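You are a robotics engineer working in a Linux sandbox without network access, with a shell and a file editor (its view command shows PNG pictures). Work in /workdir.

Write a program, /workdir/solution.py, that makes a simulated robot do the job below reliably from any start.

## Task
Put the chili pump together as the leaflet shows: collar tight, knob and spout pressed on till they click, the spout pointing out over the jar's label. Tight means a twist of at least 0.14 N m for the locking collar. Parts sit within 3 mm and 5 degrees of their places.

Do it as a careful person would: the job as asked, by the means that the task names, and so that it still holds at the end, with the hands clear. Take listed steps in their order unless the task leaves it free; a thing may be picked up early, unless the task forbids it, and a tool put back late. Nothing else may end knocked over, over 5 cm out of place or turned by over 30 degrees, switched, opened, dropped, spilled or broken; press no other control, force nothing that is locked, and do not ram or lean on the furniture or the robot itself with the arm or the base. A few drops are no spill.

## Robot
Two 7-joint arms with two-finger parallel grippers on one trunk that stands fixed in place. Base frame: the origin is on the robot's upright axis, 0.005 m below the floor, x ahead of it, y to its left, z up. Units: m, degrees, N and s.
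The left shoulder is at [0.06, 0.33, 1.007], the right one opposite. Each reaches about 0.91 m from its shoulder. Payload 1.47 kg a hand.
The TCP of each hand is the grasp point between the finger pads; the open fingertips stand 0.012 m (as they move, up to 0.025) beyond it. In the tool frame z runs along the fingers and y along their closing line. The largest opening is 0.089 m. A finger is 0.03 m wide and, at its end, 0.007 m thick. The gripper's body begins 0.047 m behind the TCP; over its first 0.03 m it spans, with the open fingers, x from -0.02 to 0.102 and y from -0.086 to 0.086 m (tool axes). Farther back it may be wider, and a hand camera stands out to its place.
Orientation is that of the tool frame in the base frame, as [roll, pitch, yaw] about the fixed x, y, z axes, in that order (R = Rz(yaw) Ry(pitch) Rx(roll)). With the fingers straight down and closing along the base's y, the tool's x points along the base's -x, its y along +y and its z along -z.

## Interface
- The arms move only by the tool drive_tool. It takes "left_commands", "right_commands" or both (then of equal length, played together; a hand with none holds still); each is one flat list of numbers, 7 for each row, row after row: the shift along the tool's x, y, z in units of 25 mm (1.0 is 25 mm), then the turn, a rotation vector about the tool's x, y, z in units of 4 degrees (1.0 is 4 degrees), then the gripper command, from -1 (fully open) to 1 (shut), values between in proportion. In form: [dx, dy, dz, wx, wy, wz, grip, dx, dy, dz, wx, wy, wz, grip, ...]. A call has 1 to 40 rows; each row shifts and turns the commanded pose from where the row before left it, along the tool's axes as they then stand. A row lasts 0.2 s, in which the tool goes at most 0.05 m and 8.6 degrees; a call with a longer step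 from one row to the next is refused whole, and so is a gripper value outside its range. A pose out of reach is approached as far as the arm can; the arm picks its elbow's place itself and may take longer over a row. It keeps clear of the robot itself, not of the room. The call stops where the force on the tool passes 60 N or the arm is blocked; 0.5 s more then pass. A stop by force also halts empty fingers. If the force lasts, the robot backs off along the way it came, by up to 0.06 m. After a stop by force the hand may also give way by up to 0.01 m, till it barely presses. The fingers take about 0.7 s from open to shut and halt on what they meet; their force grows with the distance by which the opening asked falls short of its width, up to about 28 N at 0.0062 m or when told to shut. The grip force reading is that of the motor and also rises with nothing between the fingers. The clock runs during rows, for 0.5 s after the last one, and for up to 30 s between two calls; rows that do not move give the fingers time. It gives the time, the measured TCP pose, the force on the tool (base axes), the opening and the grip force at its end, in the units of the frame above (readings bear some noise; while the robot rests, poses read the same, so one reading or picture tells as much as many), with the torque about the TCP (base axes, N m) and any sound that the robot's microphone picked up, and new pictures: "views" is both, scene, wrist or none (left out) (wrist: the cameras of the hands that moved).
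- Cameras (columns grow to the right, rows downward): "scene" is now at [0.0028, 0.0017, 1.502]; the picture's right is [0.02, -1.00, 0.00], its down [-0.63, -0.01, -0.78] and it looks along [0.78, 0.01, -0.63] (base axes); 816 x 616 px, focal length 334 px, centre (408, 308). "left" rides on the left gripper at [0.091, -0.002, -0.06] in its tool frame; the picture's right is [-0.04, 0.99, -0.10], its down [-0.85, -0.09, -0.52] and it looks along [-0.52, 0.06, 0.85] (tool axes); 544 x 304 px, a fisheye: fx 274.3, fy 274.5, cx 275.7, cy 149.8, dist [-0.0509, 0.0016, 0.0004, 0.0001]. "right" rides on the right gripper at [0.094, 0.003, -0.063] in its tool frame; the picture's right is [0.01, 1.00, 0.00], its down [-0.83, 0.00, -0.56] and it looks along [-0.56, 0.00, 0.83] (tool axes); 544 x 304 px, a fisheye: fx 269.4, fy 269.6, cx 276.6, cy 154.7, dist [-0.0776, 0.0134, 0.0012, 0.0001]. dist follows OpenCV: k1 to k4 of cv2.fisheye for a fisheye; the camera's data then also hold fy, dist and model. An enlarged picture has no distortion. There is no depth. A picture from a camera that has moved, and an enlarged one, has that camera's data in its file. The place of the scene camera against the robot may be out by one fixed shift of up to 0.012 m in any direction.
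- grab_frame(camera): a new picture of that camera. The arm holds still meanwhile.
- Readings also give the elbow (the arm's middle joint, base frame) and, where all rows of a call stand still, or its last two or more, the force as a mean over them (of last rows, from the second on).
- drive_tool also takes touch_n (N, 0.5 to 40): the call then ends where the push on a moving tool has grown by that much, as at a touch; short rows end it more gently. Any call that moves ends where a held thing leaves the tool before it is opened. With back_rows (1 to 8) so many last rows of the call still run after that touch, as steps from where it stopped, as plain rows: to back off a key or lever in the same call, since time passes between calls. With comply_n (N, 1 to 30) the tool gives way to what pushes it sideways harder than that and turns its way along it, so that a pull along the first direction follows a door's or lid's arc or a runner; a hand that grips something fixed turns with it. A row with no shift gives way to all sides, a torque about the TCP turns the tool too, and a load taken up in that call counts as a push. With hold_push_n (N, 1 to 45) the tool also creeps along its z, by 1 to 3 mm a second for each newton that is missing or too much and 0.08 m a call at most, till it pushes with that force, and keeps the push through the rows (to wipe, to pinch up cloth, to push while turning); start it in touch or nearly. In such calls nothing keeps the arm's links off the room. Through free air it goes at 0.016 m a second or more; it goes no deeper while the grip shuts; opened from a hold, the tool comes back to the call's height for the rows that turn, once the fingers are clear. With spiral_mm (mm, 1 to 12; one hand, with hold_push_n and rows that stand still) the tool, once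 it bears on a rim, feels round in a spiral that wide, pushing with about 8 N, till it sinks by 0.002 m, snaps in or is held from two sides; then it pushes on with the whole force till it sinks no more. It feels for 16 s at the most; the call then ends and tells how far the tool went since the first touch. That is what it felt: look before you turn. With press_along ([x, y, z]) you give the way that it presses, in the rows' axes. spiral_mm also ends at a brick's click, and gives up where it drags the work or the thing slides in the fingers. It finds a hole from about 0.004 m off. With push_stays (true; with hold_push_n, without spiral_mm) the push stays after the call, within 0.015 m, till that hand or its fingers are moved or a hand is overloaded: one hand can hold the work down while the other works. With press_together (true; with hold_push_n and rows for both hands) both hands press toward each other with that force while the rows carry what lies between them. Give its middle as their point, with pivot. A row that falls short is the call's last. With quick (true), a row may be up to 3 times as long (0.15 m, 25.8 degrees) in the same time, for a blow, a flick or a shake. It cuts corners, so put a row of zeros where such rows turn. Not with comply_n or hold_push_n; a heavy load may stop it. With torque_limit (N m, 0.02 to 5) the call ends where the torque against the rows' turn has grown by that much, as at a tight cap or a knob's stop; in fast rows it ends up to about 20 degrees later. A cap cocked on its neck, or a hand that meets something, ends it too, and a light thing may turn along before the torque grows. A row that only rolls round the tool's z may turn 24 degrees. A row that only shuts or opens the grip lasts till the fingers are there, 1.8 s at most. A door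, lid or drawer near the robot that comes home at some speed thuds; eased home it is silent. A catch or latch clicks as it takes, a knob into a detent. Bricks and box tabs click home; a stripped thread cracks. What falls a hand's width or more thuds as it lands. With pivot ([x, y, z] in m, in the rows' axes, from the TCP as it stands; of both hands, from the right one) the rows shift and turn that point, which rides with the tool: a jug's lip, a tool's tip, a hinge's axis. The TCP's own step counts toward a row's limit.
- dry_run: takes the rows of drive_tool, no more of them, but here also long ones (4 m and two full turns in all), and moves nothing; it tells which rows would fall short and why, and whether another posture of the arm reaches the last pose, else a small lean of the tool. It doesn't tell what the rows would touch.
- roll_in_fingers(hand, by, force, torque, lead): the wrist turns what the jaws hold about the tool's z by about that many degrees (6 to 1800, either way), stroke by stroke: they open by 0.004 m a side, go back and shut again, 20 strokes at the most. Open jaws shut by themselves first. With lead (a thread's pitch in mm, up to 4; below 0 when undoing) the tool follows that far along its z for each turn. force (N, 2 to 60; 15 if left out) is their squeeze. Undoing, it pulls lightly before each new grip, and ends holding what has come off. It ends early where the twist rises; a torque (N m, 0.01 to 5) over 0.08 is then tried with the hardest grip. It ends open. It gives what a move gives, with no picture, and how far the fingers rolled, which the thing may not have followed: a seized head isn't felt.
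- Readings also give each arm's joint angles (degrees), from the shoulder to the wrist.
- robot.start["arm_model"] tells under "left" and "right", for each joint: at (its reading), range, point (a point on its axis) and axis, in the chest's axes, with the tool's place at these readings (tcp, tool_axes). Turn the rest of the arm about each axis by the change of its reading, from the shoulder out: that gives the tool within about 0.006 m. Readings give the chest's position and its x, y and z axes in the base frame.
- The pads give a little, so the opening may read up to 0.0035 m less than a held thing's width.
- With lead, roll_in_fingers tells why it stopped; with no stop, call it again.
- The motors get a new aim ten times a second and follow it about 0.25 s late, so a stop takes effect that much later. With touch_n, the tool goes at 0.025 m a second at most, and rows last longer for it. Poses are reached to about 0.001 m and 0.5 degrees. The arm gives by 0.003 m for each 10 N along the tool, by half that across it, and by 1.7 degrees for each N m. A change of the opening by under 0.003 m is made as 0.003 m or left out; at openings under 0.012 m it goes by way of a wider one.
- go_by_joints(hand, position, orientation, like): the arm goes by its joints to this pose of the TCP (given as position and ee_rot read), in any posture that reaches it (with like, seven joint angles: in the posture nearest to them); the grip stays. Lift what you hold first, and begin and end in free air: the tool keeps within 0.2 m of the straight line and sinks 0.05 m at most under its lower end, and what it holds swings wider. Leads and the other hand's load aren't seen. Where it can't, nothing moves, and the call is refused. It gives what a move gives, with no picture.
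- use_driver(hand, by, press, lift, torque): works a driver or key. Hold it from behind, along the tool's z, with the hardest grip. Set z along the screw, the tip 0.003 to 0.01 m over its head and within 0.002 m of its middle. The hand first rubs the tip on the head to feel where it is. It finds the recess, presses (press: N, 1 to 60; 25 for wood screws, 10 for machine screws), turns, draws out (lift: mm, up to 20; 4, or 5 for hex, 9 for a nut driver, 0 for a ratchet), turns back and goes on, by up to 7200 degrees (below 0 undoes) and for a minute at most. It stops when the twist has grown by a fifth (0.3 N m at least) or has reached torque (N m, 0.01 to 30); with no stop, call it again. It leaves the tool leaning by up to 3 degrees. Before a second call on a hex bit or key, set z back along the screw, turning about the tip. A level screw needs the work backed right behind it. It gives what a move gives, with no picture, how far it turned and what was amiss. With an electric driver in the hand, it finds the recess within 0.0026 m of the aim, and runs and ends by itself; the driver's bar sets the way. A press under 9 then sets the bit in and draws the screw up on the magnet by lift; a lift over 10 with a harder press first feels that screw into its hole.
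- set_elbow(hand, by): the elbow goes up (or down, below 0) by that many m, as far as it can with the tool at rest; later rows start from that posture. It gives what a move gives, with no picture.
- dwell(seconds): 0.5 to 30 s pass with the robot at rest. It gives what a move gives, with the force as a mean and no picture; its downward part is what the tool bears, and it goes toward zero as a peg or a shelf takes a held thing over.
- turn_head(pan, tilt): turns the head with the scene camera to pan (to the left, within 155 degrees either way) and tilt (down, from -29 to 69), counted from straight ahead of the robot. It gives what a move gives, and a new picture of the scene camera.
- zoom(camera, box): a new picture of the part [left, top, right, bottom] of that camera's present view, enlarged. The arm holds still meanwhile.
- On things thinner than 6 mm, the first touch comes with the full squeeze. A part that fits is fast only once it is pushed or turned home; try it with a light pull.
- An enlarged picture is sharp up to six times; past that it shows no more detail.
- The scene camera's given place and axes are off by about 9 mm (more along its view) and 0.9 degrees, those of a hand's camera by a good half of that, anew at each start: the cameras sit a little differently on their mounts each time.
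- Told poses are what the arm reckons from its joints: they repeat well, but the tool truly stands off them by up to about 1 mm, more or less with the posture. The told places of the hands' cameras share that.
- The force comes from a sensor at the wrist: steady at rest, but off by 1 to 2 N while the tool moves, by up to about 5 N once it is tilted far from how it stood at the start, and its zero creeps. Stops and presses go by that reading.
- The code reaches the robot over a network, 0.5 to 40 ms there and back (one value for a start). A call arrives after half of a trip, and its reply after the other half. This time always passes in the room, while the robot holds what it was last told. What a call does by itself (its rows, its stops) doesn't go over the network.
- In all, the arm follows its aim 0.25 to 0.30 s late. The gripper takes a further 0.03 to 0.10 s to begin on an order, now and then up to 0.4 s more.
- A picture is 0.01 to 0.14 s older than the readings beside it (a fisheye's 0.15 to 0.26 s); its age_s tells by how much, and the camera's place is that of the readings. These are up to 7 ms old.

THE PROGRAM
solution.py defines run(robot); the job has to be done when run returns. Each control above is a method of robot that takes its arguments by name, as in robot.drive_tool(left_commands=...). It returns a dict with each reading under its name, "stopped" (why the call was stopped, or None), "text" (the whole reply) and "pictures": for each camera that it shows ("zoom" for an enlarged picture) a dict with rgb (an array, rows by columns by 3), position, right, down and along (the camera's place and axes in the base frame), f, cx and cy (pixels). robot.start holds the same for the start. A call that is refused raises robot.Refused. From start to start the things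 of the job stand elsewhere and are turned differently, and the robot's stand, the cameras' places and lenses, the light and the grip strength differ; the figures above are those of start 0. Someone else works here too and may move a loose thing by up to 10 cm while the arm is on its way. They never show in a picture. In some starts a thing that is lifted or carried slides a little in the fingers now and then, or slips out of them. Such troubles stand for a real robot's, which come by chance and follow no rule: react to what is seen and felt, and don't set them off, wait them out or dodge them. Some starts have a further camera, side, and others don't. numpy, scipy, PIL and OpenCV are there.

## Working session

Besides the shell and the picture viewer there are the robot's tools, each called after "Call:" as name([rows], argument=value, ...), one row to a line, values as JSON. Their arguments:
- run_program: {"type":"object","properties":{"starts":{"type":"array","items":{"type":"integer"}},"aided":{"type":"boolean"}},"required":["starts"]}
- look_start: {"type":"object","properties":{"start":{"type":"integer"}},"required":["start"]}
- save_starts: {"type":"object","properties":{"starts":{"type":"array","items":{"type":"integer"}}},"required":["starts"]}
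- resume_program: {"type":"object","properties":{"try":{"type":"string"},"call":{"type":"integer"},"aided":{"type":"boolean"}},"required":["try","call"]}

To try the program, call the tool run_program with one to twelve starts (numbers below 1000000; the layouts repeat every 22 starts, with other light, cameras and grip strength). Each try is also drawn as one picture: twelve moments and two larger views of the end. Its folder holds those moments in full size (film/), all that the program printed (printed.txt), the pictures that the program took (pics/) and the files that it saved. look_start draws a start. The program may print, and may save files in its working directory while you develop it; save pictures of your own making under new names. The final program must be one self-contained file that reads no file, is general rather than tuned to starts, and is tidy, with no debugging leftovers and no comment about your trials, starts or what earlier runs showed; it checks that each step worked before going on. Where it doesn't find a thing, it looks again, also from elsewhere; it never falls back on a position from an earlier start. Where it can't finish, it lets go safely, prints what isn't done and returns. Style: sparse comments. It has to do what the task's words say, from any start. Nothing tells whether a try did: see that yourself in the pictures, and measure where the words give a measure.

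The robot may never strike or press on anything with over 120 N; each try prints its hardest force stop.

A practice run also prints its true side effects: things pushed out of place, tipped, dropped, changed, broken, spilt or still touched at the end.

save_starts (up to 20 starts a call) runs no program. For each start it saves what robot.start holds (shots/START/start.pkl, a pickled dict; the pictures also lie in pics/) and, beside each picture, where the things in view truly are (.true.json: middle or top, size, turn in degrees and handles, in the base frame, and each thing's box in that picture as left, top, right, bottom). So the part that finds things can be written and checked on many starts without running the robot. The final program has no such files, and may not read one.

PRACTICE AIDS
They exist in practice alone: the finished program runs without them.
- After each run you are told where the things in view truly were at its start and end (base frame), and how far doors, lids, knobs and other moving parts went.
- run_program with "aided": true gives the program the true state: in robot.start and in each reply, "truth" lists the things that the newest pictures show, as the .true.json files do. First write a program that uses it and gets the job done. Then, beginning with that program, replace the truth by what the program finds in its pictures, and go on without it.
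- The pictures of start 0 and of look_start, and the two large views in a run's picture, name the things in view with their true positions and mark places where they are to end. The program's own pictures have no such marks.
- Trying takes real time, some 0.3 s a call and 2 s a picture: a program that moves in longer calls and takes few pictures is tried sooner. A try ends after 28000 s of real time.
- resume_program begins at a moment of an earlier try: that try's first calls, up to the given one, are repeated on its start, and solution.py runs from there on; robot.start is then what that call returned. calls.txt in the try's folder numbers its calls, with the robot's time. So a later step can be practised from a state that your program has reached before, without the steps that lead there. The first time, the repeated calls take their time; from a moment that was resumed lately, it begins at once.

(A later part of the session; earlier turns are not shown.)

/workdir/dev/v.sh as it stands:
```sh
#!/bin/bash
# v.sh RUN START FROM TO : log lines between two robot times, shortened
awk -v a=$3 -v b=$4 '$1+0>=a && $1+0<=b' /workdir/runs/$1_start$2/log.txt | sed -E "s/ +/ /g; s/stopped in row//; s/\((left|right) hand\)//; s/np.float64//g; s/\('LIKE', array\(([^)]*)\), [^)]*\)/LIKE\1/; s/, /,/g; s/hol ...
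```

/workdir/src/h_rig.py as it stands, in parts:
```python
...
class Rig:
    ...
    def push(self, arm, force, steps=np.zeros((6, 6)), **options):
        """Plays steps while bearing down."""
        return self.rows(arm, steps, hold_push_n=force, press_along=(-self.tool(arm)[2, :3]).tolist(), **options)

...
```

```bash
cd /workdir; dev/v.sh 038 100 440 495 190; echo; dev/v.sh 038 103 540 570 190; grep -h "advance -> ('knob" runs/038_start10[03]/log.txt | cut -c1-120
```

```text
 441.0 . l 7 {touch_n: 3.5} [0.6914,0.1675,0.9969] [-179.1,-30.2,1.6] F [-0.2,0.3,1.0] Mz -0.02 w 0.0355  4 : TOUCH
 441.0 sink -> (True,(0.001)) 0.0s
 442.2 . l 2 [0.6913,0.1677,0.9966] [-179.1,-30.2,1.6] F [0.0,0.2,0.0] Mz -0.02 w 0.0485
 444.1 . l 7 [0.6608,0.1658,1.0485] [-179.1,-30.2,1.5] F [-0.2,0.0,0.0] Mz -0.01 w 0.0485
 444.1 advance -> (knob,False,array([0.0009,0.001 ,0.2278,0. ])) 1.9s
 444.1 advance knob
 444.1 check -> body 0.88 [0.6719 0.1786 0.7631] lean 0.0@-73 x@-116.8 err [ 0.9 -0.4 0.1] true yaw -117.0 tilt 0 d052 0.2s
 444.1 check -> knob 0.76 [0.6931 0.1674 0.9648] lean 0.0@-96 x@-117.0 err [ 1.1 -0.6 -0.2] true yaw 16.0 tilt 1 d053 0.1s
 444.1 press 
 446.5 . l 2 [0.661,0.166,1.0484] [-179.1,-30.2,1.6] F [-0.3,0.1,-0.1] Mz -0.02 w 0.0
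 446.5 travel left [0.6902 0.1673 1.0365] lean 173.0@-0 x@0.0
 448.9 . l 9 [0.6902,0.1673,1.0367] [-179.7,-6.9,-0.1] F [-0.2,0.2,-0.1] Mz 0.0 w 0.0
 450.3 . l 3 [0.69,0.1672,1.0191] [179.8,-6.9,0.0] F [-0.1,0.2,0.1] Mz -0.01 w 0.0
 451.8 . l 7 {touch_n: 4} [0.6906,0.167,1.0129] [179.8,-6.9,0.0] F [-0.2,0.3,0.3] Mz -0.01 w 0.0  5 : TOUCH
 452.9 . l 5 {touch_n: 4} [0.6898,0.1671,1.013] [179.8,-6.9,0.0] F [-0.4,0.3,0.4] Mz 0.0 w 0.0  3 : TOUCH
 452.9 bear 
 455.4 . l 10 {hp: 13} [0.6911,0.1669,1.0124] [179.7,-7.3,0.1] F [-3.0,1.2,12.8] Mz 0.0 w 0.0
 458.0 . l 10 {hp: 21} [0.6901,0.1669,1.0112] [179.9,-7.7,0.0] F [-6.7,1.2,21.5] Mz 0.01 w 0.0
 460.6 . l 10 {hp: 29} [0.6899,0.1674,1.0111] [179.6,-7.5,-0.1] F [-4.3,0.2,29.4] Mz 0.02 w 0.0
 463.1 . l 10 {hp: 37} [0.69,0.1675,1.0107] [179.4,-7.6,-0.1] F [-5.1,0.7,36.9] Mz 0.03 w 0.0
 466.2 . l 10 {hp: 45} [0.6908,0.167,1.0127] [179.6,-7.5,-0.1] F [-0.3,0.1,2.4] Mz 0.0 w 0.0  10 : the arm was blocked
 468.3 . l 7 [0.6912,0.1679,1.0502] [179.6,-7.5,-0.1] F [-0.3,0.5,-0.2] Mz -0.01 w 0.0
 468.3 advance -> (knob,False,array([0.0009,0.0011,0.4144,0. ])) 1.1s
 468.3 advance knob
 468.3 check -> body 0.87 [0.6716 0.1785 0.7632] lean 0.0@18 x@-116.8 err [ 0.6 -0.5 0.2] true yaw -117.0 tilt 0 d054 0.2s
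 468.3 check -> knob 0.73 [0.6945 0.1663 0.9642] lean 2.3@63 x@-116.8 err [ 1.7 -0.3 0.1] true yaw 16.0 tilt 0 d055 0.2s
 468.3 press 
 470.3 . l 2 [0.6912,0.1679,1.0498] [179.6,-7.5,-0.1] F [-0.1,0.3,-0.3] Mz 0.0 w 0.0
 470.3 travel left [0.6915 0.1667 1.0359] lean 173.0@-0 x@0.0
 471.7 . l 4 [0.6913,0.1668,1.0362] [-179.9,-7.0,-0.1] F [-0.2,0.5,-0.2] Mz 0.0 w 0.0
 473.1 . l 3 [0.6913,0.167,1.0188] [-179.9,-7.0,-0.1] F [-0.2,0.4,0.2] Mz -0.01 w 0.0
 474.6 . l 7 {touch_n: 4} [0.6915,0.1668,1.0128] [-179.9,-7.0,-0.1] F [-0.2,0.3,0.5] Mz 0.0 w 0.0  5 : TOUCH
 475.7 . l 5 {touch_n: 4} [0.6916,0.1671,1.0128] [179.6,-7.0,0.4] F [-0.2,0.4,0.6] Mz -0.01 w 0.0  3 : TOUCH
 475.7 bear 
 478.3 . l 10 {hp: 13} [0.691,0.167,1.0124] [179.5,-7.5,0.5] F [-2.3,1.1,12.8] Mz -0.01 w 0.0
 480.8 . l 10 {hp: 21} [0.6905,0.1666,1.0113] [179.8,-7.5,0.5] F [-4.0,1.6,21.8] Mz 0.0 w 0.0
 483.4 . l 10 {hp: 29} [0.6905,0.1668,1.0111] [179.7,-7.6,0.1] F [-4.1,1.2,28.6] Mz 0.02 w 0.0
 485.9 . l 10 {hp: 37} [0.6902,0.1669,1.0109] [179.5,-7.6,0.1] F [-4.5,0.8,37.4] Mz 0.02 w 0.0
 489.0 . l 10 {hp: 45} [0.6906,0.167,1.0127] [179.2,-7.6,0.7] F [-1.7,0.6,5.6] Mz -0.01 w 0.0  10 : the arm was blocked
 490.9 . l 7 [0.6908,0.1671,1.0496] [179.2,-7.5,0.7] F [-0.3,0.1,-0.1] Mz 0.0 w 0.0
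 490.9 advance -> (knob,False,array([0.001 ,0.001 ,0.8194,0. ])) 1.1s
 490.9 advance knob
 490.9 check -> body 0.87 [0.6716 0.1784 0.7632] lean 0.0@-14 x@-116.8 err [ 0.6 -0.6 0.2] true yaw -117.0 tilt 0 d056 0.2s
 490.9 check -> knob 0.73 [0.6943 0.1665 0.9641] lean 0.0@-106 x@-116.8 err [ 1.3 -0.5 0.1] true yaw 16.0 tilt 0 d057 0.2s
 490.9 press 
 492.9 . l 2 [0.6908,0.167,1.0496] [179.2,-7.5,0.7] F [-0.2,0.3,0.0] Mz 0.0 w 0.0
 492.9 travel left [0.691 0.1666 1.036 ] lean 173.0@-0 x@0.0
 494.3 . l 4 [0.6913,0.1672,1.0363] [179.9,-6.9,-0.1] F [-0.2,0.3,-0.1] Mz -0.01 w 0.0

 541.6 . l 7 [0.6455,0.0263,1.0479] [-179.9,-8.0,-29.9] F [0.0,0.3,-1.1] Mz 0.0 w 0.0
 541.6 advance -> (knob,False,array([0.0006,0.0015,0.5399,0. ])) 1.4s
 541.6 advance knob
 541.6 check -> body 0.85 [0.6731 0.021 0.7607] lean 0.0@36 x@80.8 err [ 0.1 0. -0.3] true yaw 81.0 tilt 0 d059 0.2s
 541.6 check -> knob 0.90 [0.6483 0.025 0.9618] lean 0.0@-98 x@80.8 err [ 0.3 -0. -0.2] true yaw 149.0 tilt 0 d060 0.2s
 541.6 press 
 543.9 . l 2 [0.6454,0.0263,1.0478] [-179.9,-7.9,-29.9] F [-0.2,0.3,-1.0] Mz 0.0 w 0.0
 543.9 travel left [0.6457 0.0265 1.0339] lean 173.0@-30 x@-30.0
 545.2 . l 3 [0.6457,0.027,1.0338] [180.0,-6.8,-29.9] F [0.0,0.3,-0.7] Mz 0.0 w 0.0
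 546.7 . l 3 [0.6454,0.0259,1.0177] [-180.0,-6.9,-29.9] F [-0.1,0.4,-0.6] Mz 0.0 w 0.0
 548.4 . l 8 {touch_n: 4} [0.6455,0.0257,1.0105] [-180.0,-7.0,-29.9] F [-0.1,0.4,0.1] Mz 0.01 w 0.0  6 : TOUCH
 549.6 . l 5 {touch_n: 4} [0.6454,0.0258,1.0105] [-179.9,-7.2,-30.0] F [-0.2,0.4,0.3] Mz 0.01 w 0.0  3 : TOUCH
 549.6 bear 
 552.2 . l 10 {hp: 13} [0.6454,0.0256,1.0103] [-179.9,-7.7,-30.0] F [-2.9,2.0,13.4] Mz 0.01 w 0.0
 554.8 . l 10 {hp: 21} [0.6448,0.0257,1.0095] [-179.9,-8.3,-30.0] F [-3.4,1.8,21.1] Mz 0.01 w 0.0
 557.4 . l 10 {hp: 29} [0.6452,0.0255,1.0093] [-179.9,-7.5,-30.4] F [-5.1,2.8,29.2] Mz 0.02 w 0.0
 560.0 . l 10 {hp: 37} [0.6445,0.0256,1.0091] [-179.8,-7.8,-29.9] F [-3.8,2.4,37.4] Mz 0.0 w 0.0
 563.1 . l 10 {hp: 45} [0.6451,0.0257,1.0106] [-179.9,-7.8,-29.7] F [-1.4,0.8,3.2] Mz 0.0 w 0.0  10 : the arm was blocked
 565.1 . l 7 [0.6452,0.0258,1.0484] [-179.9,-7.8,-29.7] F [-0.1,0.5,-0.9] Mz 0.0 w 0.0
 565.1 advance -> (knob,False,array([0.0001,0.0013,0.2442,0. ])) 1.2s
 565.1 advance knob
 565.1 check -> body 0.85 [0.6734 0.0206 0.7606] lean 0.0@41 x@80.9 err [ 0.4 -0.4 -0.4] true yaw 81.0 tilt 0 d061 0.2s
 565.1 check -> knob 0.88 [0.6486 0.0245 0.9619] lean 0.0@-64 x@80.9 err [-0.4 -0.5 -0.1] true yaw 149.0 tilt 0 d062 0.2s
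 565.1 press 
 567.4 . l 2 [0.6452,0.0259,1.0482] [-179.9,-7.8,-29.7] F [-0.1,0.3,-1.0] Mz 0.01 w 0.0
 567.4 travel left [0.646 0.026 1.034] lean 173.0@-30 x@-30.0
 568.6 . l 3 [0.6466,0.0262,1.0339] [-179.8,-7.0,-30.2] F [-0.1,0.3,-0.7] Mz 0.0 w 0.0
 444.1  advance -> ('knob', False, array([0.0009, 0.001 , 0.2278, 0.    ])) 1.9s
 468.3  advance -> ('knob', False, array([0.0009, 0.0011, 0.4144, 0.    ])) 1.1s
 490.9  advance -> ('knob', False, array([0.001 , 0.001 , 0.8194, 0.    ])) 1.1s
 513.7  advance -> ('knob', False, array([0.0006, 0.0011, 0.2313, 0.    ])) 1.1s
 536.2  advance -> ('knob', False, array([0.0006, 0.001 , 0.4607, 0.    ])) 1.1s
 558.9  advance -> ('knob', False, array([0.0004, 0.0008, 1.1909, 0.    ])) 1.1s
 581.7  advance -> ('knob', False, array([0.0008, 0.001 , 0.3228, 0.    ])) 1.0s
 604.2  advance -> ('knob', False, array([0.0009, 0.001 , 0.6362, 0.    ])) 1.1s
 626.9  advance -> ('knob', False, array([0.0011, 0.001 , 0.2482, 0.    ])) 1.1s
 649.7  advance -> ('knob', False, array([0.0004, 0.001 , 0.2844, 0.    ])) 1.1s
 672.3  advance -> ('knob', False, array([0.0009, 0.001 , 0.3875, 0.    ])) 1.2s
 695.0  advance -> ('knob', False, array([0.0005, 0.001 , 0.3266, 0.    ])) 1.1s
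 717.6  advance -> ('knob', False, array([0.0008, 0.001 , 0.649 , 0.    ])) 1.1s
 740.2  advance -> ('knob', False, array([0.0006, 0.0009, 0.4821, 0.    ])) 1.2s
 496.0  advance -> ('knob', False, array([0.0009, 0.0017, 0.1077, 0.    ])) 2.0s
 541.6  advance -> ('knob', False, array([0.0006, 0.0015, 0.5399, 0.    ])) 1.4s
 565.1  advance -> ('knob', False, array([0.0001, 0.0013, 0.2442, 0.    ])) 1.2s
 588.3  advance -> ('knob', False, array([0.0003, 0.0014, 0.177 , 0.    ])) 1.2s
 611.4  advance -> ('knob', False, array([0.0003, 0.0013, 0.1648, 0.    ])) 1.1s
 634.5  advance -> ('knob', False, array([0.0001, 0.0014, 0.2657, 0.    ])) 1.1s
 657.5  advance -> ('knob', False, array([0.0003, 0.0014, 0.2619, 0.    ])) 1.1s
 680.8  advance -> ('knob', False, array([0.0003, 0.0013, 0.335 , 0.    ])) 1.1s
 703.9  advance -> ('knob', False, array([0.0005, 0.0014, 0.1019, 0.    ])) 1.1s
 727.3  advance -> ('knob', False, array([0.0001, 0.0014, 0.3113, 0.    ])) 1.1s
 750.4  advance -> ('knob', False, array([0.0004, 0.0014, 0.1908, 0.    ])) 1.1s
 773.7  advance -> ('knob', False, array([0.0004, 0.0013, 0.1513, 0.    ])) 1.1s
 797.0  advance -> ('knob', False, array([0.0005, 0.0014, 0.291 , 0.    ])) 1.2s
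 820.2  advance -> ('knob', False, array([0.0011, 0.0014, 0.4806, 0.    ])) 1.1s
```

```bash
cd /workdir; grep -H "hold_push_n': 45" runs/0[23]*/log.txt | grep -v "038_start10[03]" | sed -E "s/runs.//; s/.log.txt//; s/ +/ /g; s/, /,/g; s/stopped in row//; s/\{.*\}//" | cut -c1-190 | head -50; echo; grep -H "snap" runs/03[4-8]*/log.txt | sed -E "s/runs.//; s/.log.txt//; s/ +/ /g; s/, /,/g; s/stopped in row//; s/hold_push_n/hp/" | awk '{print $1,$2,$6,$7,$10,$11,$15}' | head -90 | column -c 200
```

```text
025_start21: 165.3 . l 10  [0.6274,0.193,0.9681] [-179.2,-11.0,-21.7] F [-0.2,0.5,0.6] Mz -0.02 w 0.0079 stops so far: 1,the hardest at 60 N  4 (left hand): the force on the tool passed its 
025_start21: 497.6 . l 6  [0.6455,0.1881,1.0048] [-179.2,-1.7,-22.3] F [-6.5,1.6,44.4] Mz 0.01 w 0.0 heard: snap stops so far: 2,the hardest at 60 N
034_start4: 694.7 . l 10  [0.7074,0.1403,1.0086] [-179.9,-9.3,-12.8] F [-0.4,0.1,4.2] Mz 0.0 w 0.0 heard: snap  10 (left hand): the arm was blocked
035_start2: 448.1 . l 10  [0.7116,0.1684,1.0117] [179.8,-7.7,0.0] F [1.1,-0.2,2.1] Mz -0.02 w 0.0 heard: snap  10 (left hand): the arm was blocked
036_start10: 749.3 . r 10  [0.7193,0.133,0.8955] [-177.1,75.0,-111.7] F [-2.4,-1.4,3.7] Mz 0.05 w 0.022  10 (right hand): the arm was blocked (hand on something outside)
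036_start10: 752.3 . r 10  [0.7216,0.1346,0.8951] [-176.3,76.0,-110.7] F [-3.1,-2.3,4.2] Mz 0.07 w 0.022  10 (right hand): the arm was blocked (hand on something outside)
036_start10: 755.3 . r 10  [0.7232,0.1359,0.8945] [-175.4,76.6,-109.8] F [-1.6,-1.0,3.4] Mz 0.05 w 0.022  10 (right hand): the arm was blocked (hand on something outside)
036_start11: 634.8 . r 10  [0.6117,-0.0319,0.891] [-179.7,50.5,-56.3] F [-4.3,-4.5,43.9] Mz 0.02 w 0.0221
036_start11: 637.4 . r 10  [0.6116,-0.032,0.891] [-179.4,50.3,-56.3] F [-0.2,-0.7,45.2] Mz 0.14 w 0.0221
036_start11: 639.9 . r 10  [0.6117,-0.032,0.891] [-179.8,50.4,-56.3] F [-1.9,-2.2,47.9] Mz 0.21 w 0.0221
036_start15: 629.6 . l 10  [0.7029,0.0483,0.9001] [179.1,50.1,82.1] F [-3.7,0.5,45.0] Mz -0.01 w 0.0217
036_start15: 632.6 . l 10  [0.7032,0.0484,0.9004] [179.7,50.1,82.5] F [-2.9,1.5,2.4] Mz -0.05 w 0.0217  10 (left hand): the arm was blocked (hand on something outside)
036_start15: 635.2 . l 10  [0.7037,0.0483,0.8999] [179.0,50.9,81.3] F [-18.7,9.6,47.1] Mz -0.37 w 0.0217
036_start15: 702.9 . r 10  [0.7065,0.0166,0.9002] [179.6,50.7,-84.6] F [-2.2,0.3,2.2] Mz -0.02 w 0.0217  10 (right hand): the arm was blocked (hand on something outside)
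036_start15: 705.4 . r 10  [0.7068,0.0164,0.8999] [-179.7,51.9,-83.7] F [-18.3,-10.7,44.5] Mz 0.0 w 0.0217
036_start15: 708.5 . r 10  [0.7069,0.017,0.9002] [179.9,50.8,-84.1] F [-4.4,-1.5,3.5] Mz -0.11 w 0.0217  10 (right hand): the arm was blocked (hand on something outside)
036_start15: 711.1 . r 10  [0.7079,0.0174,0.8997] [-179.1,51.8,-82.4] F [-15.5,-9.2,46.9] Mz 0.06 w 0.0217
036_start15: 760.0 . l 10  [0.7238,0.0328,0.9634] [-179.7,-17.5,-30.0] F [-2.6,0.7,3.5] Mz -0.01 w 0.0  10 (left hand): the arm was blocked
036_start15: 763.0 . l 10  [0.7242,0.0329,0.9632] [-179.6,-17.9,-29.5] F [-2.2,1.0,3.3] Mz -0.03 w 0.0  10 (left hand): the arm was blocked
036_start15: 766.1 . l 10  [0.7245,0.0324,0.9633] [-179.3,-18.2,-29.8] F [-2.8,1.3,4.0] Mz -0.01 w 0.0  10 (left hand): the arm was blocked
036_start15: 791.9 . l 10  [0.7212,0.0333,0.9626] [-179.6,-18.0,-29.8] F [-1.7,0.2,3.5] Mz -0.01 w 0.0  10 (left hand): the arm was blocked
036_start15: 795.0 . l 10  [0.7242,0.033,0.9636] [-179.6,-19.1,-29.8] F [-2.6,0.5,4.7] Mz -0.04 w 0.0  10 (left hand): the arm was blocked
036_start15: 798.1 . l 10  [0.7245,0.0329,0.9637] [-179.6,-19.1,-29.7] F [-1.2,0.3,2.1] Mz -0.01 w 0.0  10 (left hand): the arm was blocked
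036_start15: 824.4 . l 10  [0.723,0.0323,0.9633] [-179.6,-17.6,-29.7] F [-1.9,0.8,3.2] Mz -0.01 w 0.0  10 (left hand): the arm was blocked
036_start15: 827.5 . l 10  [0.7231,0.0321,0.9632] [-179.4,-18.2,-29.9] F [-1.7,0.8,2.6] Mz -0.02 w 0.0  10 (left hand): the arm was blocked
036_start15: 830.5 . l 10  [0.7242,0.0313,0.9637] [-179.4,-18.2,-29.6] F [-6.0,2.3,8.8] Mz -0.08 w 0.0  10 (left hand): the arm was blocked
036_start9: 532.3 . l 10  [0.749,0.1684,1.0013] [179.1,-16.8,0.1] F [0.2,0.0,3.0] Mz 0.0 w 0.0 heard: snap  10 (left hand): the arm was blocked
037_start21: 460.0 . l 10  [0.6304,0.1923,1.0047] [179.6,-0.5,0.2] F [-1.9,0.4,46.0] Mz -0.01 w 0.0 heard: snap
037_start24: 753.1 . l 10  [0.6511,0.1494,0.8965] [179.2,71.3,140.5] F [-5.8,1.4,45.3] Mz -0.05 w 0.0221
037_start24: 755.7 . l 10  [0.6512,0.1492,0.8967] [178.9,70.8,140.4] F [-0.6,-0.5,45.6] Mz 0.02 w 0.0221
037_start24: 758.2 . l 10  [0.6512,0.1493,0.8967] [179.2,70.7,140.7] F [-0.4,-1.1,47.8] Mz 0.26 w 0.0221
037_start7: 638.9 . r 10  [0.5981,0.134,0.8984] [-179.9,51.1,-135.8] F [-16.4,-14.5,45.0] Mz 0.21 w 0.0221
037_start7: 641.9 . r 10  [0.5987,0.1345,0.8988] [180.0,49.8,-135.8] F [-1.8,-2.1,2.5] Mz 0.16 w 0.0221  10 (right hand): the arm was blocked (hand on something outside)
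037_start7: 645.0 . r 10  [0.6006,0.1352,0.8986] [-180.0,51.2,-135.8] F [-0.7,-0.7,2.5] Mz 0.09 w 0.0221  10 (right hand): the arm was blocked (hand on something outside)
038_start104:1001.9 . l 10  [0.7,0.1094,0.9692] [-179.7,-8.5,-29.8] F [-2.8,1.5,3.7] Mz -0.01 w 0.0  10 (left hand): the arm was blocked
038_start104:1024.8 . l 10  [0.6995,0.1094,0.9691] [-179.9,-7.5,-30.0] F [-2.2,1.3,3.0] Mz -0.02 w 0.0  10 (left hand): the arm was blocked
038_start104:1047.6 . l 10  [0.7005,0.1098,0.9691] [-179.8,-8.0,-29.9] F [-2.7,1.3,3.4] Mz -0.01 w 0.0  10 (left hand): the arm was blocked
038_start104:1070.5 . l 10  [0.7008,0.1096,0.9691] [179.9,-8.2,-30.3] F [-2.7,1.3,3.8] Mz -0.01 w 0.0  10 (left hand): the arm was blocked
038_start104:1093.3 . l 10  [0.7,0.1095,0.9691] [-179.7,-8.0,-29.8] F [-2.5,1.4,3.3] Mz 0.0 w 0.0  10 (left hand): the arm was blocked
038_start104:1115.9 . l 10  [0.6999,0.1093,0.9691] [-179.5,-8.0,-30.2] F [-2.8,1.5,4.0] Mz -0.01 w 0.0  10 (left hand): the arm was blocked
038_start104:1138.7 . l 10  [0.6997,0.1091,0.9689] [179.9,-7.3,-29.7] F [-2.7,1.5,3.9] Mz -0.01 w 0.0  10 (left hand): the arm was blocked
038_start104:1161.5 . l 10  [0.6995,0.1086,0.9693] [179.9,-7.8,-30.2] F [-2.5,1.2,3.0] Mz -0.01 w 0.0  10 (left hand): the arm was blocked (hand on something outside)
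038_start104:1184.5 . l 10  [0.6999,0.1093,0.9691] [-179.6,-8.1,-29.8] F [-3.0,1.6,4.3] Mz -0.01 w 0.0  10 (left hand): the arm was blocked
038_start105: 745.0 . l 10  [0.7122,0.333,0.9558] [-180.0,-1.0,0.2] F [-2.5,0.3,6.3] Mz 0.03 w 0.0  10 (left hand): the arm was blocked
038_start105: 768.4 . l 10  [0.7125,0.3324,0.956] [179.8,-1.0,0.3] F [-1.0,0.1,3.6] Mz 0.03 w 0.0  10 (left hand): the arm was blocked
038_start105: 791.3 . l 10  [0.709,0.332,0.9553] [-179.8,0.0,0.3] F [-3.6,0.0,4.0] Mz 0.05 w 0.0 heard: snap  10 (left hand): the arm was blocked
038_start107: 563.2 . l 10  [0.7075,0.1689,1.0101] [179.8,-7.5,-0.3] F [-0.4,-0.1,2.5] Mz 0.02 w 0.0  10 (left hand): the arm was blocked
bash: column: command not found
```

```bash
cd /workdir; grep "hold_push_n': 45" runs/038_start10[03]/log.txt | sed -E "s/runs.//; s/.log.txt//; s/ +/ /g; s/, /,/g; s/stopped in row//; s/\{.*\}//" | cut -c1-190 | head -30; ls runs/038_start100 | head -5; grep -n "blocked" runs/038_start100/calls.txt | head -2 | cut -c1-600
```

```text
038_start100: 466.2 . l 10  [0.6908,0.167,1.0127] [179.6,-7.5,-0.1] F [-0.3,0.1,2.4] Mz 0.0 w 0.0  10 (left hand): the arm was blocked
038_start100: 489.0 . l 10  [0.6906,0.167,1.0127] [179.2,-7.6,0.7] F [-1.7,0.6,5.6] Mz -0.01 w 0.0  10 (left hand): the arm was blocked
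038_start100: 511.7 . l 10  [0.6905,0.1667,1.0126] [179.7,-7.8,0.1] F [-2.9,0.7,9.4] Mz 0.0 w 0.0  10 (left hand): the arm was blocked
038_start100: 534.2 . l 10  [0.6897,0.1673,1.0127] [179.5,-7.9,0.1] F [-1.1,0.3,4.5] Mz -0.02 w 0.0  10 (left hand): the arm was blocked
038_start100: 556.9 . l 10  [0.6906,0.1667,1.0128] [180.0,-7.8,-0.2] F [-2.3,1.1,8.4] Mz 0.0 w 0.0  10 (left hand): the arm was blocked
038_start100: 579.8 . l 10  [0.6909,0.1671,1.0125] [179.8,-7.5,0.1] F [-0.5,0.2,3.0] Mz -0.01 w 0.0  10 (left hand): the arm was blocked
038_start100: 602.3 . l 10  [0.6911,0.1664,1.0129] [-180.0,-8.0,0.1] F [-1.7,0.8,4.5] Mz -0.01 w 0.0  10 (left hand): the arm was blocked
038_start100: 624.9 . l 10  [0.6902,0.167,1.0125] [179.8,-7.8,0.1] F [-2.9,1.1,9.9] Mz -0.01 w 0.0  10 (left hand): the arm was blocked
038_start100: 647.8 . l 10  [0.6904,0.1667,1.0129] [179.8,-8.0,0.0] F [0.0,0.2,2.1] Mz -0.02 w 0.0  10 (left hand): the arm was blocked
038_start100: 670.4 . l 10  [0.6903,0.1666,1.0127] [179.9,-7.5,0.1] F [-0.6,0.8,3.5] Mz -0.02 w 0.0  10 (left hand): the arm was blocked
038_start100: 693.0 . l 10  [0.6911,0.1668,1.0125] [179.8,-7.2,0.1] F [-2.0,0.7,7.1] Mz -0.02 w 0.0  10 (left hand): the arm was blocked
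038_start100: 715.6 . l 10  [0.6905,0.1671,1.0127] [179.8,-7.5,0.1] F [-2.9,1.1,9.6] Mz -0.01 w 0.0  10 (left hand): the arm was blocked
038_start100: 738.2 . l 10  [0.6908,0.1669,1.0125] [179.6,-7.5,0.0] F [-2.5,1.3,8.3] Mz -0.02 w 0.0  10 (left hand): the arm was blocked
038_start103: 539.6 . l 10  [0.6453,0.0262,1.0107] [-179.9,-8.0,-30.0] F [-0.6,0.4,2.7] Mz 0.0 w 0.0  10 (left hand): the arm was blocked
038_start103: 563.1 . l 10  [0.6451,0.0257,1.0106] [-179.9,-7.8,-29.7] F [-1.4,0.8,3.2] Mz 0.0 w 0.0  10 (left hand): the arm was blocked
038_start103: 586.3 . l 10  [0.6456,0.0254,1.0105] [-179.8,-8.2,-29.8] F [-1.8,1.0,3.2] Mz 0.0 w 0.0  10 (left hand): the arm was blocked
038_start103: 609.4 . l 10  [0.647,0.0249,1.0105] [-179.9,-7.8,-30.1] F [-1.2,1.2,3.9] Mz 0.0 w 0.0  10 (left hand): the arm was blocked
038_start103: 632.5 . l 10  [0.6481,0.0246,1.0104] [-179.7,-7.5,-30.3] F [-1.7,1.2,3.3] Mz -0.02 w 0.0  10 (left hand): the arm was blocked
038_start103: 655.5 . l 10  [0.6488,0.0248,1.0104] [179.7,-7.7,-29.9] F [-1.5,1.3,2.8] Mz -0.01 w 0.0  10 (left hand): the arm was blocked
038_start103: 678.8 . l 10  [0.6497,0.0236,1.0104] [179.8,-7.4,-30.4] F [-2.1,1.7,2.9] Mz 0.0 w 0.0  10 (left hand): the arm was blocked
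038_start103: 701.9 . l 10  [0.6499,0.0236,1.0103] [179.4,-7.8,-30.1] F [-0.9,0.8,1.7] Mz 0.01 w 0.0  10 (left hand): the arm was blocked
038_start103: 725.3 . l 10  [0.6504,0.0229,1.0104] [-179.8,-8.2,-30.3] F [-1.0,1.0,2.0] Mz 0.01 w 0.0  10 (left hand): the arm was blocked
038_start103: 748.4 . l 10  [0.6509,0.0225,1.0103] [-179.5,-7.6,-30.0] F [-0.7,1.0,1.8] Mz -0.01 w 0.0  10 (left hand): the arm was blocked
038_start103: 771.7 . l 10  [0.6524,0.0218,1.0104] [-179.8,-7.9,-30.0] F [-2.0,1.4,4.6] Mz 0.0 w 0.0  10 (left hand): the arm was blocked
038_start103: 795.0 . l 10  [0.6532,0.0219,1.0105] [180.0,-8.0,-30.4] F [-0.7,0.9,3.3] Mz -0.01 w 0.0  10 (left hand): the arm was blocked
038_start103: 818.2 . l 10  [0.6554,0.0202,1.0106] [179.9,-8.1,-30.1] F [-1.7,1.4,2.1] Mz 0.0 w 0.0  10 (left hand): the arm was blocked
calls.txt
d001_survey.jpg
d002_body.jpg
d003_jar.jpg
d004_survey.jpg
```

```bash
cd /workdir; awk '/45[0-9]\.[0-9]/' runs/038_start100/calls.txt | cut -c1-140 | head -12; dev/v.sh 038 105 690 810 170 | grep -v "check\|press \|travel" | head -50
```

```text
403 450.3 s drive_tool
404 451.8 s drive_tool
405 452.9 s drive_tool
406 455.4 s drive_tool
407 458.0 s drive_tool
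 690.3 . l 9 [0.6961,0.3234,1.0205] [179.6,50.1,-91.9] F [-0.7,0.1,-0.6] Mz -0.04 w 0.0219
 690.3 place w080
 690.3 place -> ([0.6973 0.3244 0.9027] lean 129.7@89 x@-91.7,np.True_) 0.0s
 692.7 . l 8 [0.697,0.324,0.932] [179.6,50.1,-91.9] F [-1.0,0.5,-0.2] Mz -0.08 w 0.0219
 692.7 align 
 693.9 . l 2 [0.6974,0.3239,0.9294] [178.7,50.8,-91.3] F [-0.9,0.2,-0.2] Mz -0.06 w 0.0219
 693.9 align -> [0.6973 0.3238 0.9002] lean 129.3@90 x@-91.2 d081 0.3s
 693.9 sink 
 698.0 . l 21 {touch_n: 3.5} [0.6974,0.3238,0.9011] [179.5,50.8,-90.8] F [-0.7,0.3,0.9] Mz -0.06 w 0.0219  18 : TOUCH
 699.2 . l 6 {touch_n: 3.5} [0.6974,0.3238,0.9011] [179.5,50.8,-90.8] F [-0.6,0.3,1.0] Mz -0.05 w 0.0219  3 : TOUCH
 699.2 bear 
 701.8 . l 10 {hp: 13} [0.6978,0.324,0.901] [179.4,51.1,-91.1] F [-5.1,0.2,12.7] Mz -0.03 w 0.0219
 704.3 . l 10 {hp: 21} [0.6976,0.3242,0.9009] [-179.7,50.7,-90.3] F [-4.6,0.4,19.9] Mz -0.01 w 0.0219
 706.9 . l 10 {hp: 29} [0.6976,0.3241,0.9009] [-179.7,50.9,-90.2] F [-3.1,0.0,27.4] Mz -0.05 w 0.0219
 709.5 . l 10 {hp: 29} [0.6976,0.3239,0.9008] [180.0,51.1,-90.6] F [-1.5,0.9,29.6] Mz -0.07 w 0.0219
 712.0 . l 10 {hp: 29} [0.6977,0.324,0.9008] [179.6,50.8,-91.0] F [-2.0,0.8,30.8] Mz -0.04 w 0.0219
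 713.8 . l 6 {hp: 1} [0.6971,0.324,0.9011] [179.0,50.7,-91.5] F [-0.8,0.5,1.2] Mz -0.05 w 0.0219
 713.8 sink -> (True,(0.0009)) 0.0s
 715.0 . l 2 [0.6971,0.324,0.9011] [179.0,50.7,-91.5] F [-0.8,0.3,0.3] Mz -0.04 w 0.0345
 716.9 . l 7 [0.6972,0.2773,0.9385] [179.0,50.7,-91.5] F [-0.8,0.5,0.3] Mz -0.05 w 0.0345
 716.9 advance -> (spout,False,array([ 0.0003,0.0009,0.1254,-0.1773])) 3.2s
 716.9 advance spout
 719.2 . l 2 [0.6973,0.2775,0.9388] [179.1,50.7,-91.5] F [-0.8,0.3,0.2] Mz -0.06 w 0.0
 727.3 . l 37 [0.7131,0.3335,0.9808] [-179.7,0.0,0.1] F [-0.6,0.1,0.3] Mz 0.04 w 0.0
 728.7 . l 3 [0.7127,0.3323,0.9649] [179.8,0.0,0.1] F [-0.3,0.4,0.3] Mz 0.05 w 0.0
 730.5 . l 8 {touch_n: 4} [0.713,0.3328,0.956] [179.8,0.0,0.1] F [-0.5,0.3,1.2] Mz 0.04 w 0.0  6 : TOUCH
 731.7 . l 5 {touch_n: 4} [0.7131,0.333,0.956] [179.8,0.0,0.1] F [-0.6,0.5,1.1] Mz 0.04 w 0.0  3 : TOUCH
 731.7 bear 
 734.2 . l 10 {hp: 13} [0.7123,0.3332,0.955] [179.8,-1.0,0.0] F [1.5,0.0,12.2] Mz 0.05 w 0.0
 736.8 . l 10 {hp: 21} [0.7105,0.3323,0.9552] [179.8,-1.2,0.0] F [3.6,0.6,20.9] Mz 0.04 w 0.0
 739.4 . l 10 {hp: 29} [0.7114,0.3328,0.9545] [179.9,-1.0,0.1] F [3.4,0.7,29.5] Mz 0.04 w 0.0
 742.0 . l 10 {hp: 37} [0.7115,0.3329,0.9544] [180.0,-0.7,0.2] F [2.5,0.9,36.1] Mz 0.03 w 0.0
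 745.0 . l 10 {hp: 45} [0.7122,0.333,0.9558] [-180.0,-1.0,0.2] F [-2.5,0.3,6.3] Mz 0.03 w 0.0  10 : the arm was blocked
 747.0 . l 7 [0.712,0.3337,0.9937] [-180.0,-1.0,0.2] F [-0.1,0.2,0.4] Mz 0.04 w 0.0
 747.0 advance -> (spout,False,array([ 0.0003,0.0018,5.7318,-0.8436])) 1.3s
 747.0 advance spout
 749.0 . l 2 [0.7119,0.3336,0.9938] [-180.0,-1.0,0.2] F [-0.3,0.1,0.4] Mz 0.03 w 0.0
 750.4 . l 4 [0.7121,0.3318,0.9816] [-180.0,0.0,0.2] F [-0.5,0.2,0.4] Mz 0.03 w 0.0
 751.9 . l 3 [0.7126,0.3332,0.9654] [180.0,0.0,-0.3] F [-0.4,0.4,0.5] Mz 0.05 w 0.0
 753.7 . l 8 {touch_n: 4} [0.7129,0.3319,0.9561] [180.0,0.0,-0.3] F [-0.6,0.3,1.0] Mz 0.04 w 0.0  7 : TOUCH
 754.9 . l 4 {touch_n: 4} [0.7127,0.3327,0.9561] [180.0,0.1,0.2] F [-0.6,0.0,1.2] Mz 0.04 w 0.0  3 : TOUCH
 754.9 bear 
 757.4 . l 10 {hp: 13} [0.711,0.332,0.9556] [180.0,-1.0,0.2] F [1.4,0.1,12.9] Mz 0.04 w 0.0
 760.0 . l 10 {hp: 21} [0.7117,0.3318,0.9549] [-180.0,-0.8,0.1] F [3.2,0.1,20.5] Mz 0.05 w 0.0
 762.8 . l 10 {hp: 29} [0.7116,0.3317,0.9547] [-179.9,-0.8,0.1] F [5.2,0.3,28.4] Mz 0.03 w 0.0
 765.3 . l 10 {hp: 37} [0.7116,0.3316,0.9546] [179.8,-0.7,0.4] F [4.5,0.2,36.6] Mz 0.07 w 0.0
 768.4 . l 10 {hp: 45} [0.7125,0.3324,0.956] [179.8,-1.0,0.3] F [-1.0,0.1,3.6] Mz 0.03 w 0.0  10 : the arm was blocked
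 770.4 . l 7 [0.7124,0.3329,0.9935] [179.8,-0.9,0.3] F [-0.1,0.3,0.3] Mz 0.04 w 0.0
 770.4 advance -> (spout,False,array([ 0.0002,0.0019,5.6464,-0.7536])) 1.3s
 770.4 advance spout
```

```bash
cd /workdir; grep -E "advance ->|TROUBLE|pick ->|place ->|sink ->|heard" runs/038_start104/log.txt | sed -E "s/ +/ /g; s/np.float64//g" | cut -c1-190 | tail -32
```

```text
 522.0 advance -> ('knob', False, array([0.0007, 0.0004, 1.8814, 0. ])) 1.2s
 522.0 advance -> ('knob', True, array([ 0.0012, -0.0008, 1.2723, 0. ])) 0.8s
 522.0 pick -> ('right', (16.84), '[ 0.8639 -0.2358 0.7751] lean 134.3@-35 x@-39.2', '[ 0.6421 -0.1073 0.7845] lean 121.0@105 x@105.0') 10.8s
 558.7 pick -> ('right', (22.46), '[ 0.8582 -0.2349 0.7729] lean 137.2@-37 x@-35.5', '[ 0.6435 -0.1114 0.789 ] lean 121.0@105 x@105.0') 5.6s
 558.7 pick -> ('right', (22.46), '[ 0.8582 -0.2349 0.7729] lean 137.2@-37 x@-35.5', '[ 0.6435 -0.1114 0.789 ] lean 121.0@105 x@105.0') 11.3s
 580.4 place -> ('[ 0.6435 -0.1106 0.7864] lean 117.6@105 x@106.3', np.False_) 5.6s
 612.8 advance -> ('spout', False, array([ 0.2076, -0.1091, 108.0279, -135.7069])) 29.2s
 612.8 pick -> ('right', (11.86), '[ 0.6412 -0.092 0.7862] lean 158.9@-78 x@106.0', '[ 0.7428 -0.3602 0.7982] lean 109.0@75 x@75.0') 7.7s
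 673.6 place -> ('[ 0.7425 -0.3616 0.7955] lean 106.9@77 x@78.1', np.False_) 5.7s
 697.5 advance -> ('spout', False, array([ 0.4569, -0.0833, 165.9926, -169.6733])) 16.3s
 718.0 pick -> ('right', (5.05), '[ 0.7469 -0.3849 0.7777] lean 167.2@3 x@-90.4', '[ 0.7564 -0.3795 0.7797] lean 165.2@35 x@-57.4') 6.2s
 746.2 place -> ('[ 0.7574 -0.3804 0.7826] lean 167.2@24 x@-59.9', np.False_) 5.4s
 765.6 advance -> ('spout', False, array([ 0.5017, -0.1281, 99.8554, -129.7392])) 17.8s
 765.6 pick -> ('right', (3.76), '[ 0.7566 -0.3685 0.7738] lean 151.1@-62 x@-59.0', '[0.6853 0.0939 0.8965] lean 110.0@67 x@-113.1') 0.1s
 777.0 place -> ('[0.6852 0.0939 0.8977] lean 110.9@66 x@-110.0', np.True_) 0.0s
 790.8 place -> ('[0.6859 0.0933 0.897 ] lean 110.9@66 x@-110.1', np.True_) 0.0s
 800.8 place -> ('[0.6872 0.0856 0.8919] lean 111.6@71 x@-111.2', np.True_) 0.0s
 825.2 . r 10 {'hold_push_n': 21} [0.6828, 0.0897, 0.8923] [178.2, 69.8, -107.7] F [-3.1, -3.3, 20.4] Mz 0.08 w 0.0216 heard: snap
 826.9 sink -> (True, (-0.0002)) 1.3s
 830.5 advance -> ('spout', False, array([ 0.0054, -0.0003, 0.6303, -0.2957])) 7.8s
 830.5 pick -> ('right', (2.15), '[0.6879 0.096 0.9012] lean 140.0@86 x@86.3', '[0.693 0.0961 0.901 ] lean 140.0@82 x@82.1') 0.7s
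 853.2 place -> ('[0.6921 0.0949 0.9006] lean 139.0@82 x@82.7', np.True_) 0.0s
 855.5 TROUBLE in advance the jar was not found
1003.6 advance -> ('spout', False, array([0.0008, 0.0001, 0.5723, 0.7976])) 1.5s
1026.5 advance -> ('spout', False, array([ 0.0006, -0.0002, 0.2914, 0.818 ])) 1.3s
1049.4 advance -> ('spout', False, array([0.0007, 0. , 0.5445, 0.6322])) 1.3s
1072.3 advance -> ('spout', False, array([ 0.0007, -0.0002, 0.305 , 0.7986])) 1.3s
1095.0 advance -> ('spout', False, array([0.0008, 0. , 0.5411, 0.7878])) 1.3s
1117.7 advance -> ('spout', False, array([ 0.0007, -0.0002, 0.3521, 0.7976])) 1.3s
1140.5 advance -> ('spout', False, array([ 0.0006, -0.0002, 0.3125, 0.7692])) 1.2s
1163.4 advance -> ('spout', False, array([ 0.0006, -0.0002, 0.3397, 0.7505])) 1.2s
1186.2 advance -> ('spout', False, array([ 0.0007, -0.0002, 0.3274, 0.807 ])) 1.2s
```

```bash
cd /workdir; dev/v.sh 038 104 776 900 200 | head -90
```

```text
 777.0 . r 6 [0.757,-0.3678,0.8106] [176.8,-28.3,-59.3] F [0.2,0.6,-1.1] Mz -0.02 w 0.022
 777.0 look_at_load -> 0.45 [ 0.7672 -0.3887 0.7929] lean 97.5@118 x@-83.3 err [ 2.3 -3.1 2.4] true yaw -68.0 tilt 99 d080 1.1s
 777.0 place w080
 777.0 place -> ([0.6852 0.0939 0.8977] lean 110.9@66 x@-110.0,np.True_) 0.0s
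 777.0 travel right [0.6852 0.0939 1.0177] lean 110.9@66 x@-110.0
 779.3 . r 0 LIKE[ 11.,49.,-10.,76.,-26.,48.,81.] [0.757,-0.3679,0.8102] [176.8,-28.2,-59.3] F [0.3,0.7,-1.2] Mz -0.01 w 0.022
 780.3 . r 0 LIKE[ 19.,51.,-22.,77.,-14.,46.,75.] [0.7567,-0.3684,0.8103] [176.8,-28.2,-59.3] F [0.2,0.8,-1.1] Mz -0.02 w 0.022
 781.3 . r 0 LIKE[ 26.,54.,-33.,77.,-1.,45.,68.] [0.7567,-0.3679,0.81] [176.8,-28.3,-59.3] F [0.2,0.7,-0.9] Mz -0.02 w 0.022
 789.9 . r 40 [0.6856,0.0934,1.0176] [-176.4,68.9,-109.9] F [-0.6,-0.2,-2.2] Mz -0.15 w 0.0216
 790.8 . r 2 [0.6856,0.0934,1.0176] [-176.4,68.9,-109.9] F [-0.7,-0.1,-2.3] Mz -0.17 w 0.0216
 790.8 check -> body 0.89 [0.662 0.126 0.7592] lean 0.0@138 x@66.8 err [ 5. -2. 1.2] true yaw 67.0 tilt 0 d081 0.2s
 790.8 place w081
 790.8 place -> ([0.6859 0.0933 0.897 ] lean 110.9@66 x@-110.1,np.True_) 0.0s
 790.8 travel right [0.6859 0.0933 0.926 ] lean 110.9@66 x@-110.1
 796.4 . r 9 [0.6858,0.0946,0.9253] [-176.9,69.4,-110.9] F [-0.5,0.2,-2.3] Mz -0.15 w 0.0216
 796.4 align 
 798.0 . r 4 [0.6856,0.0885,0.9239] [-178.1,68.8,-107.8] F [-0.7,0.1,-2.1] Mz -0.17 w 0.0216
 799.4 . r 3 [0.6847,0.0902,0.9216] [179.8,71.8,-109.5] F [-0.4,0.1,-2.2] Mz -0.14 w 0.0216
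 800.8 . r 3 [0.6855,0.0866,0.9229] [179.4,68.1,-109.4] F [-0.5,0.0,-2.3] Mz -0.14 w 0.0216
 800.8 align -> False d082 0.7s
 800.8 check -> body 0.78 [0.6632 0.126 0.7568] lean 0.0@53 x@66.5 err [ 6.2 -2. -1.2] true yaw 67.0 tilt 0 d083 0.2s
 800.8 place w083
 800.8 place -> ([0.6872 0.0856 0.8919] lean 111.6@71 x@-111.2,np.True_) 0.0s
 800.8 travel right [0.6872 0.0856 0.9209] lean 111.6@71 x@-111.2
 802.3 . r 3 [0.6878,0.0856,0.9206] [176.5,68.2,-112.1] F [-0.7,0.0,-2.1] Mz -0.17 w 0.0216
 802.3 align 
 803.5 . r 2 [0.6862,0.0855,0.9224] [177.3,68.8,-109.8] F [-0.6,0.1,-2.3] Mz -0.17 w 0.0216
 804.7 . r 2 [0.6863,0.086,0.9219] [177.8,68.3,-108.1] F [-0.3,-0.2,-2.3] Mz -0.11 w 0.0216
 804.7 align -> [0.6868 0.086 0.8929] lean 111.5@74 x@-108.8 d084 0.5s
 804.7 sink 
 807.4 . r 20 {touch_n: 3.5} [0.6868,0.0855,0.907] [177.9,68.7,-108.0] F [-0.5,-0.1,-1.2] Mz -0.15 w 0.0216  11 : TOUCH
 808.6 . r 13 {touch_n: 3.5} [0.687,0.0857,0.907] [177.9,68.7,-108.0] F [-0.4,0.1,-1.1] Mz -0.18 w 0.0216  4 : TOUCH
 808.6 look_at_load -> 0.47 [0.6943 0.1128 0.889 ] lean 0.4@156 x@66.5 err [-0.4 2. -1.2] true yaw 68.0 tilt 1 d085 1.3s
 817.6 . r 6 {hp: 8,spiral_mm: 3} [0.6823,0.0888,0.894] [178.3,69.1,-107.5] F [-0.8,-0.4,-0.5] Mz -0.15 w 0.0216 the right tool went since the first touch: [-0.0051,0.0028,-0.0126]  6 : it sank and be
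 818.9 . r 7 {touch_n: 3.5} [0.6822,0.0888,0.894] [178.1,69.2,-107.6] F [-0.8,-0.2,-0.6] Mz -0.16 w 0.0216  3 : TOUCH
 820.0 . r 7 {touch_n: 3.5} [0.6822,0.0889,0.8941] [178.2,69.0,-107.6] F [-0.7,0.1,-0.7] Mz -0.16 w 0.0216  3 : TOUCH
 820.0 bear 
 822.6 . r 10 {hp: 13} [0.6829,0.0894,0.8935] [178.1,69.5,-107.4] F [-5.9,-3.6,12.3] Mz -0.03 w 0.0216
 825.2 . r 10 {hp: 21} [0.6828,0.0897,0.8923] [178.2,69.8,-107.7] F [-3.1,-3.3,20.4] Mz 0.08 w 0.0216 heard: snap
 826.9 . r 6 {hp: 1} [0.6828,0.0897,0.8927] [178.0,69.0,-107.9] F [0.0,-0.4,2.0] Mz -0.1 w 0.0216
 826.9 sink -> (True,(-0.0002)) 1.3s
 828.5 . r 2 [0.6828,0.0895,0.8924] [178.0,69.0,-107.8] F [-0.5,-0.1,-1.9] Mz -0.14 w 0.0335
 830.5 . r 7 [0.6672,0.035,0.9123] [177.2,68.3,-108.6] F [-0.7,-0.1,-2.0] Mz -0.17 w 0.0335
 830.5 advance -> (spout,False,array([ 0.0054,-0.0003,0.6303,-0.2957])) 7.8s
 830.5 advance spout
 830.5 check -> body 0.80 [0.6631 0.1267 0.7578] lean 0.0@83 x@67.1 err [ 5.1 -1.3 -0.2] true yaw 67.0 tilt 0 d086 0.2s
 830.5 check -> spout 0.58 [0.689 0.1131 0.8749] lean 0.0@-24 x@71.3 err [-0.6 0.5 -1.5] true yaw 68.0 tilt 0 d087 0.2s
 830.5 pick w087
 830.5 pick -> (right,(2.15),[0.6879 0.096 0.9012] lean 140.0@86 x@86.3,[0.693 0.0961 0.901 ] lean 140.0@82 x@82.1) 0.7s
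 832.9 . r 2 [0.6672,0.0352,0.9122] [177.2,68.4,-108.6] F [-0.6,0.0,-2.0] Mz -0.16 w 0.0335
 832.9 travel right [0.6855 0.0575 0.9472] lean 140.0@86 x@86.3
 841.6 . r 40 [0.6824,0.0538,0.9472] [-155.5,-38.2,47.0] F [-0.4,0.1,-1.1] Mz -0.1 w 0.0335
 845.0 . r 14 [0.686,0.0571,0.9471] [-180.0,-40.4,86.4] F [-0.4,-0.2,-1.2] Mz -0.1 w 0.0335
 845.0 check -> jar 0.54 [0.6591 0.1283 0.746 ] lean 0.0@137 x@67.2 err [2.1 0.3 4.2] true yaw 67.0 tilt 0 d088 0.2s
 845.0 check -> spout 0.75 [0.6912 0.1142 0.8774] lean 0.0@-160 x@68.3 err [1. 0.1 1. ] true yaw 68.0 tilt 0 d089 0.2s
 847.1 . r 4 [0.6858,0.0747,0.9306] [179.6,-39.8,83.3] F [-0.4,-0.2,-1.1] Mz -0.09 w 0.0335
 850.2 . r 13 {touch_n: 5} [0.6899,0.0969,0.9043] [-179.8,-39.7,83.4] F [-0.3,-0.1,-1.4] Mz -0.09 w 0.0335
 851.4 . r 2 [0.6885,0.0975,0.9039] [-179.5,-40.2,83.5] F [-3.4,-0.4,-0.8] Mz -0.01 w 0.0216
 853.2 . r 6 [0.6896,0.0964,0.9377] [-179.8,-40.0,83.1] F [-0.5,-0.1,-4.8] Mz -0.09 w 0.0216
 853.2 look_at_load -> 0.59 [0.6922 0.1142 0.9115] lean 1.2@49 x@68.2 err [1.4 0.6 0.9] true yaw 68.0 tilt 0 d090 0.1s
 853.2 place w090
 853.2 place -> ([0.6921 0.0949 0.9006] lean 139.0@82 x@82.7,np.True_) 0.0s
 853.2 travel right [0.6921 0.0949 1.0206] lean 139.0@82 x@82.7
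 855.5 . r 8 [0.6914,0.0958,1.0215] [179.1,-40.8,82.9] F [-0.3,-0.2,-4.7] Mz -0.08 w 0.0216
 855.5 check -> body 0.35 [0.6639 0.1272 0.7552] lean 0.0@-163 x@66.4 err [ 0.9 -0.8 -119.8] true yaw 65.0 tilt 1 d091 0.2s
 855.5 check -> body 0.31 [0.663 0.1204 0.7542] lean 3.9@67 x@66.8 err [ 2.2 -2.4 -121. ] true yaw 66.0 tilt 1 d092 0.2s
 855.5 best_guess -> pump 1 0.39 38.7s
 855.5 check -> pump 0.41 [0.6634 0.127 0.7393] lean 0.0@-167 x@66.6 d093 0.3s
 855.5 best_guess -> pump 0 0.00 0.3s
 855.5 best_guess -> pump 1 0.13 8.4s
 855.5 best_guess -> pump 0 0.00 0.2s
 855.5 best_guess -> pump 1 0.39 22.3s
 855.5 check -> pump 0.41 [0.6635 0.1271 0.7395] lean 0.0@-172 x@66.7 d094 0.3s
 855.5 best_guess -> pump 0 0.00 0.2s
 855.5 best_guess -> pump 1 0.13 14.5s
 855.5 best_guess -> pump 0 0.00 0.2s
 855.5 peek 
 855.5 best_guess -> pump 1 0.10 9.0s
 855.5 best_guess -> pump 0 0.00 0.2s
 855.5 TROUBLE in advance the jar was not found
 855.5 let_go 
```

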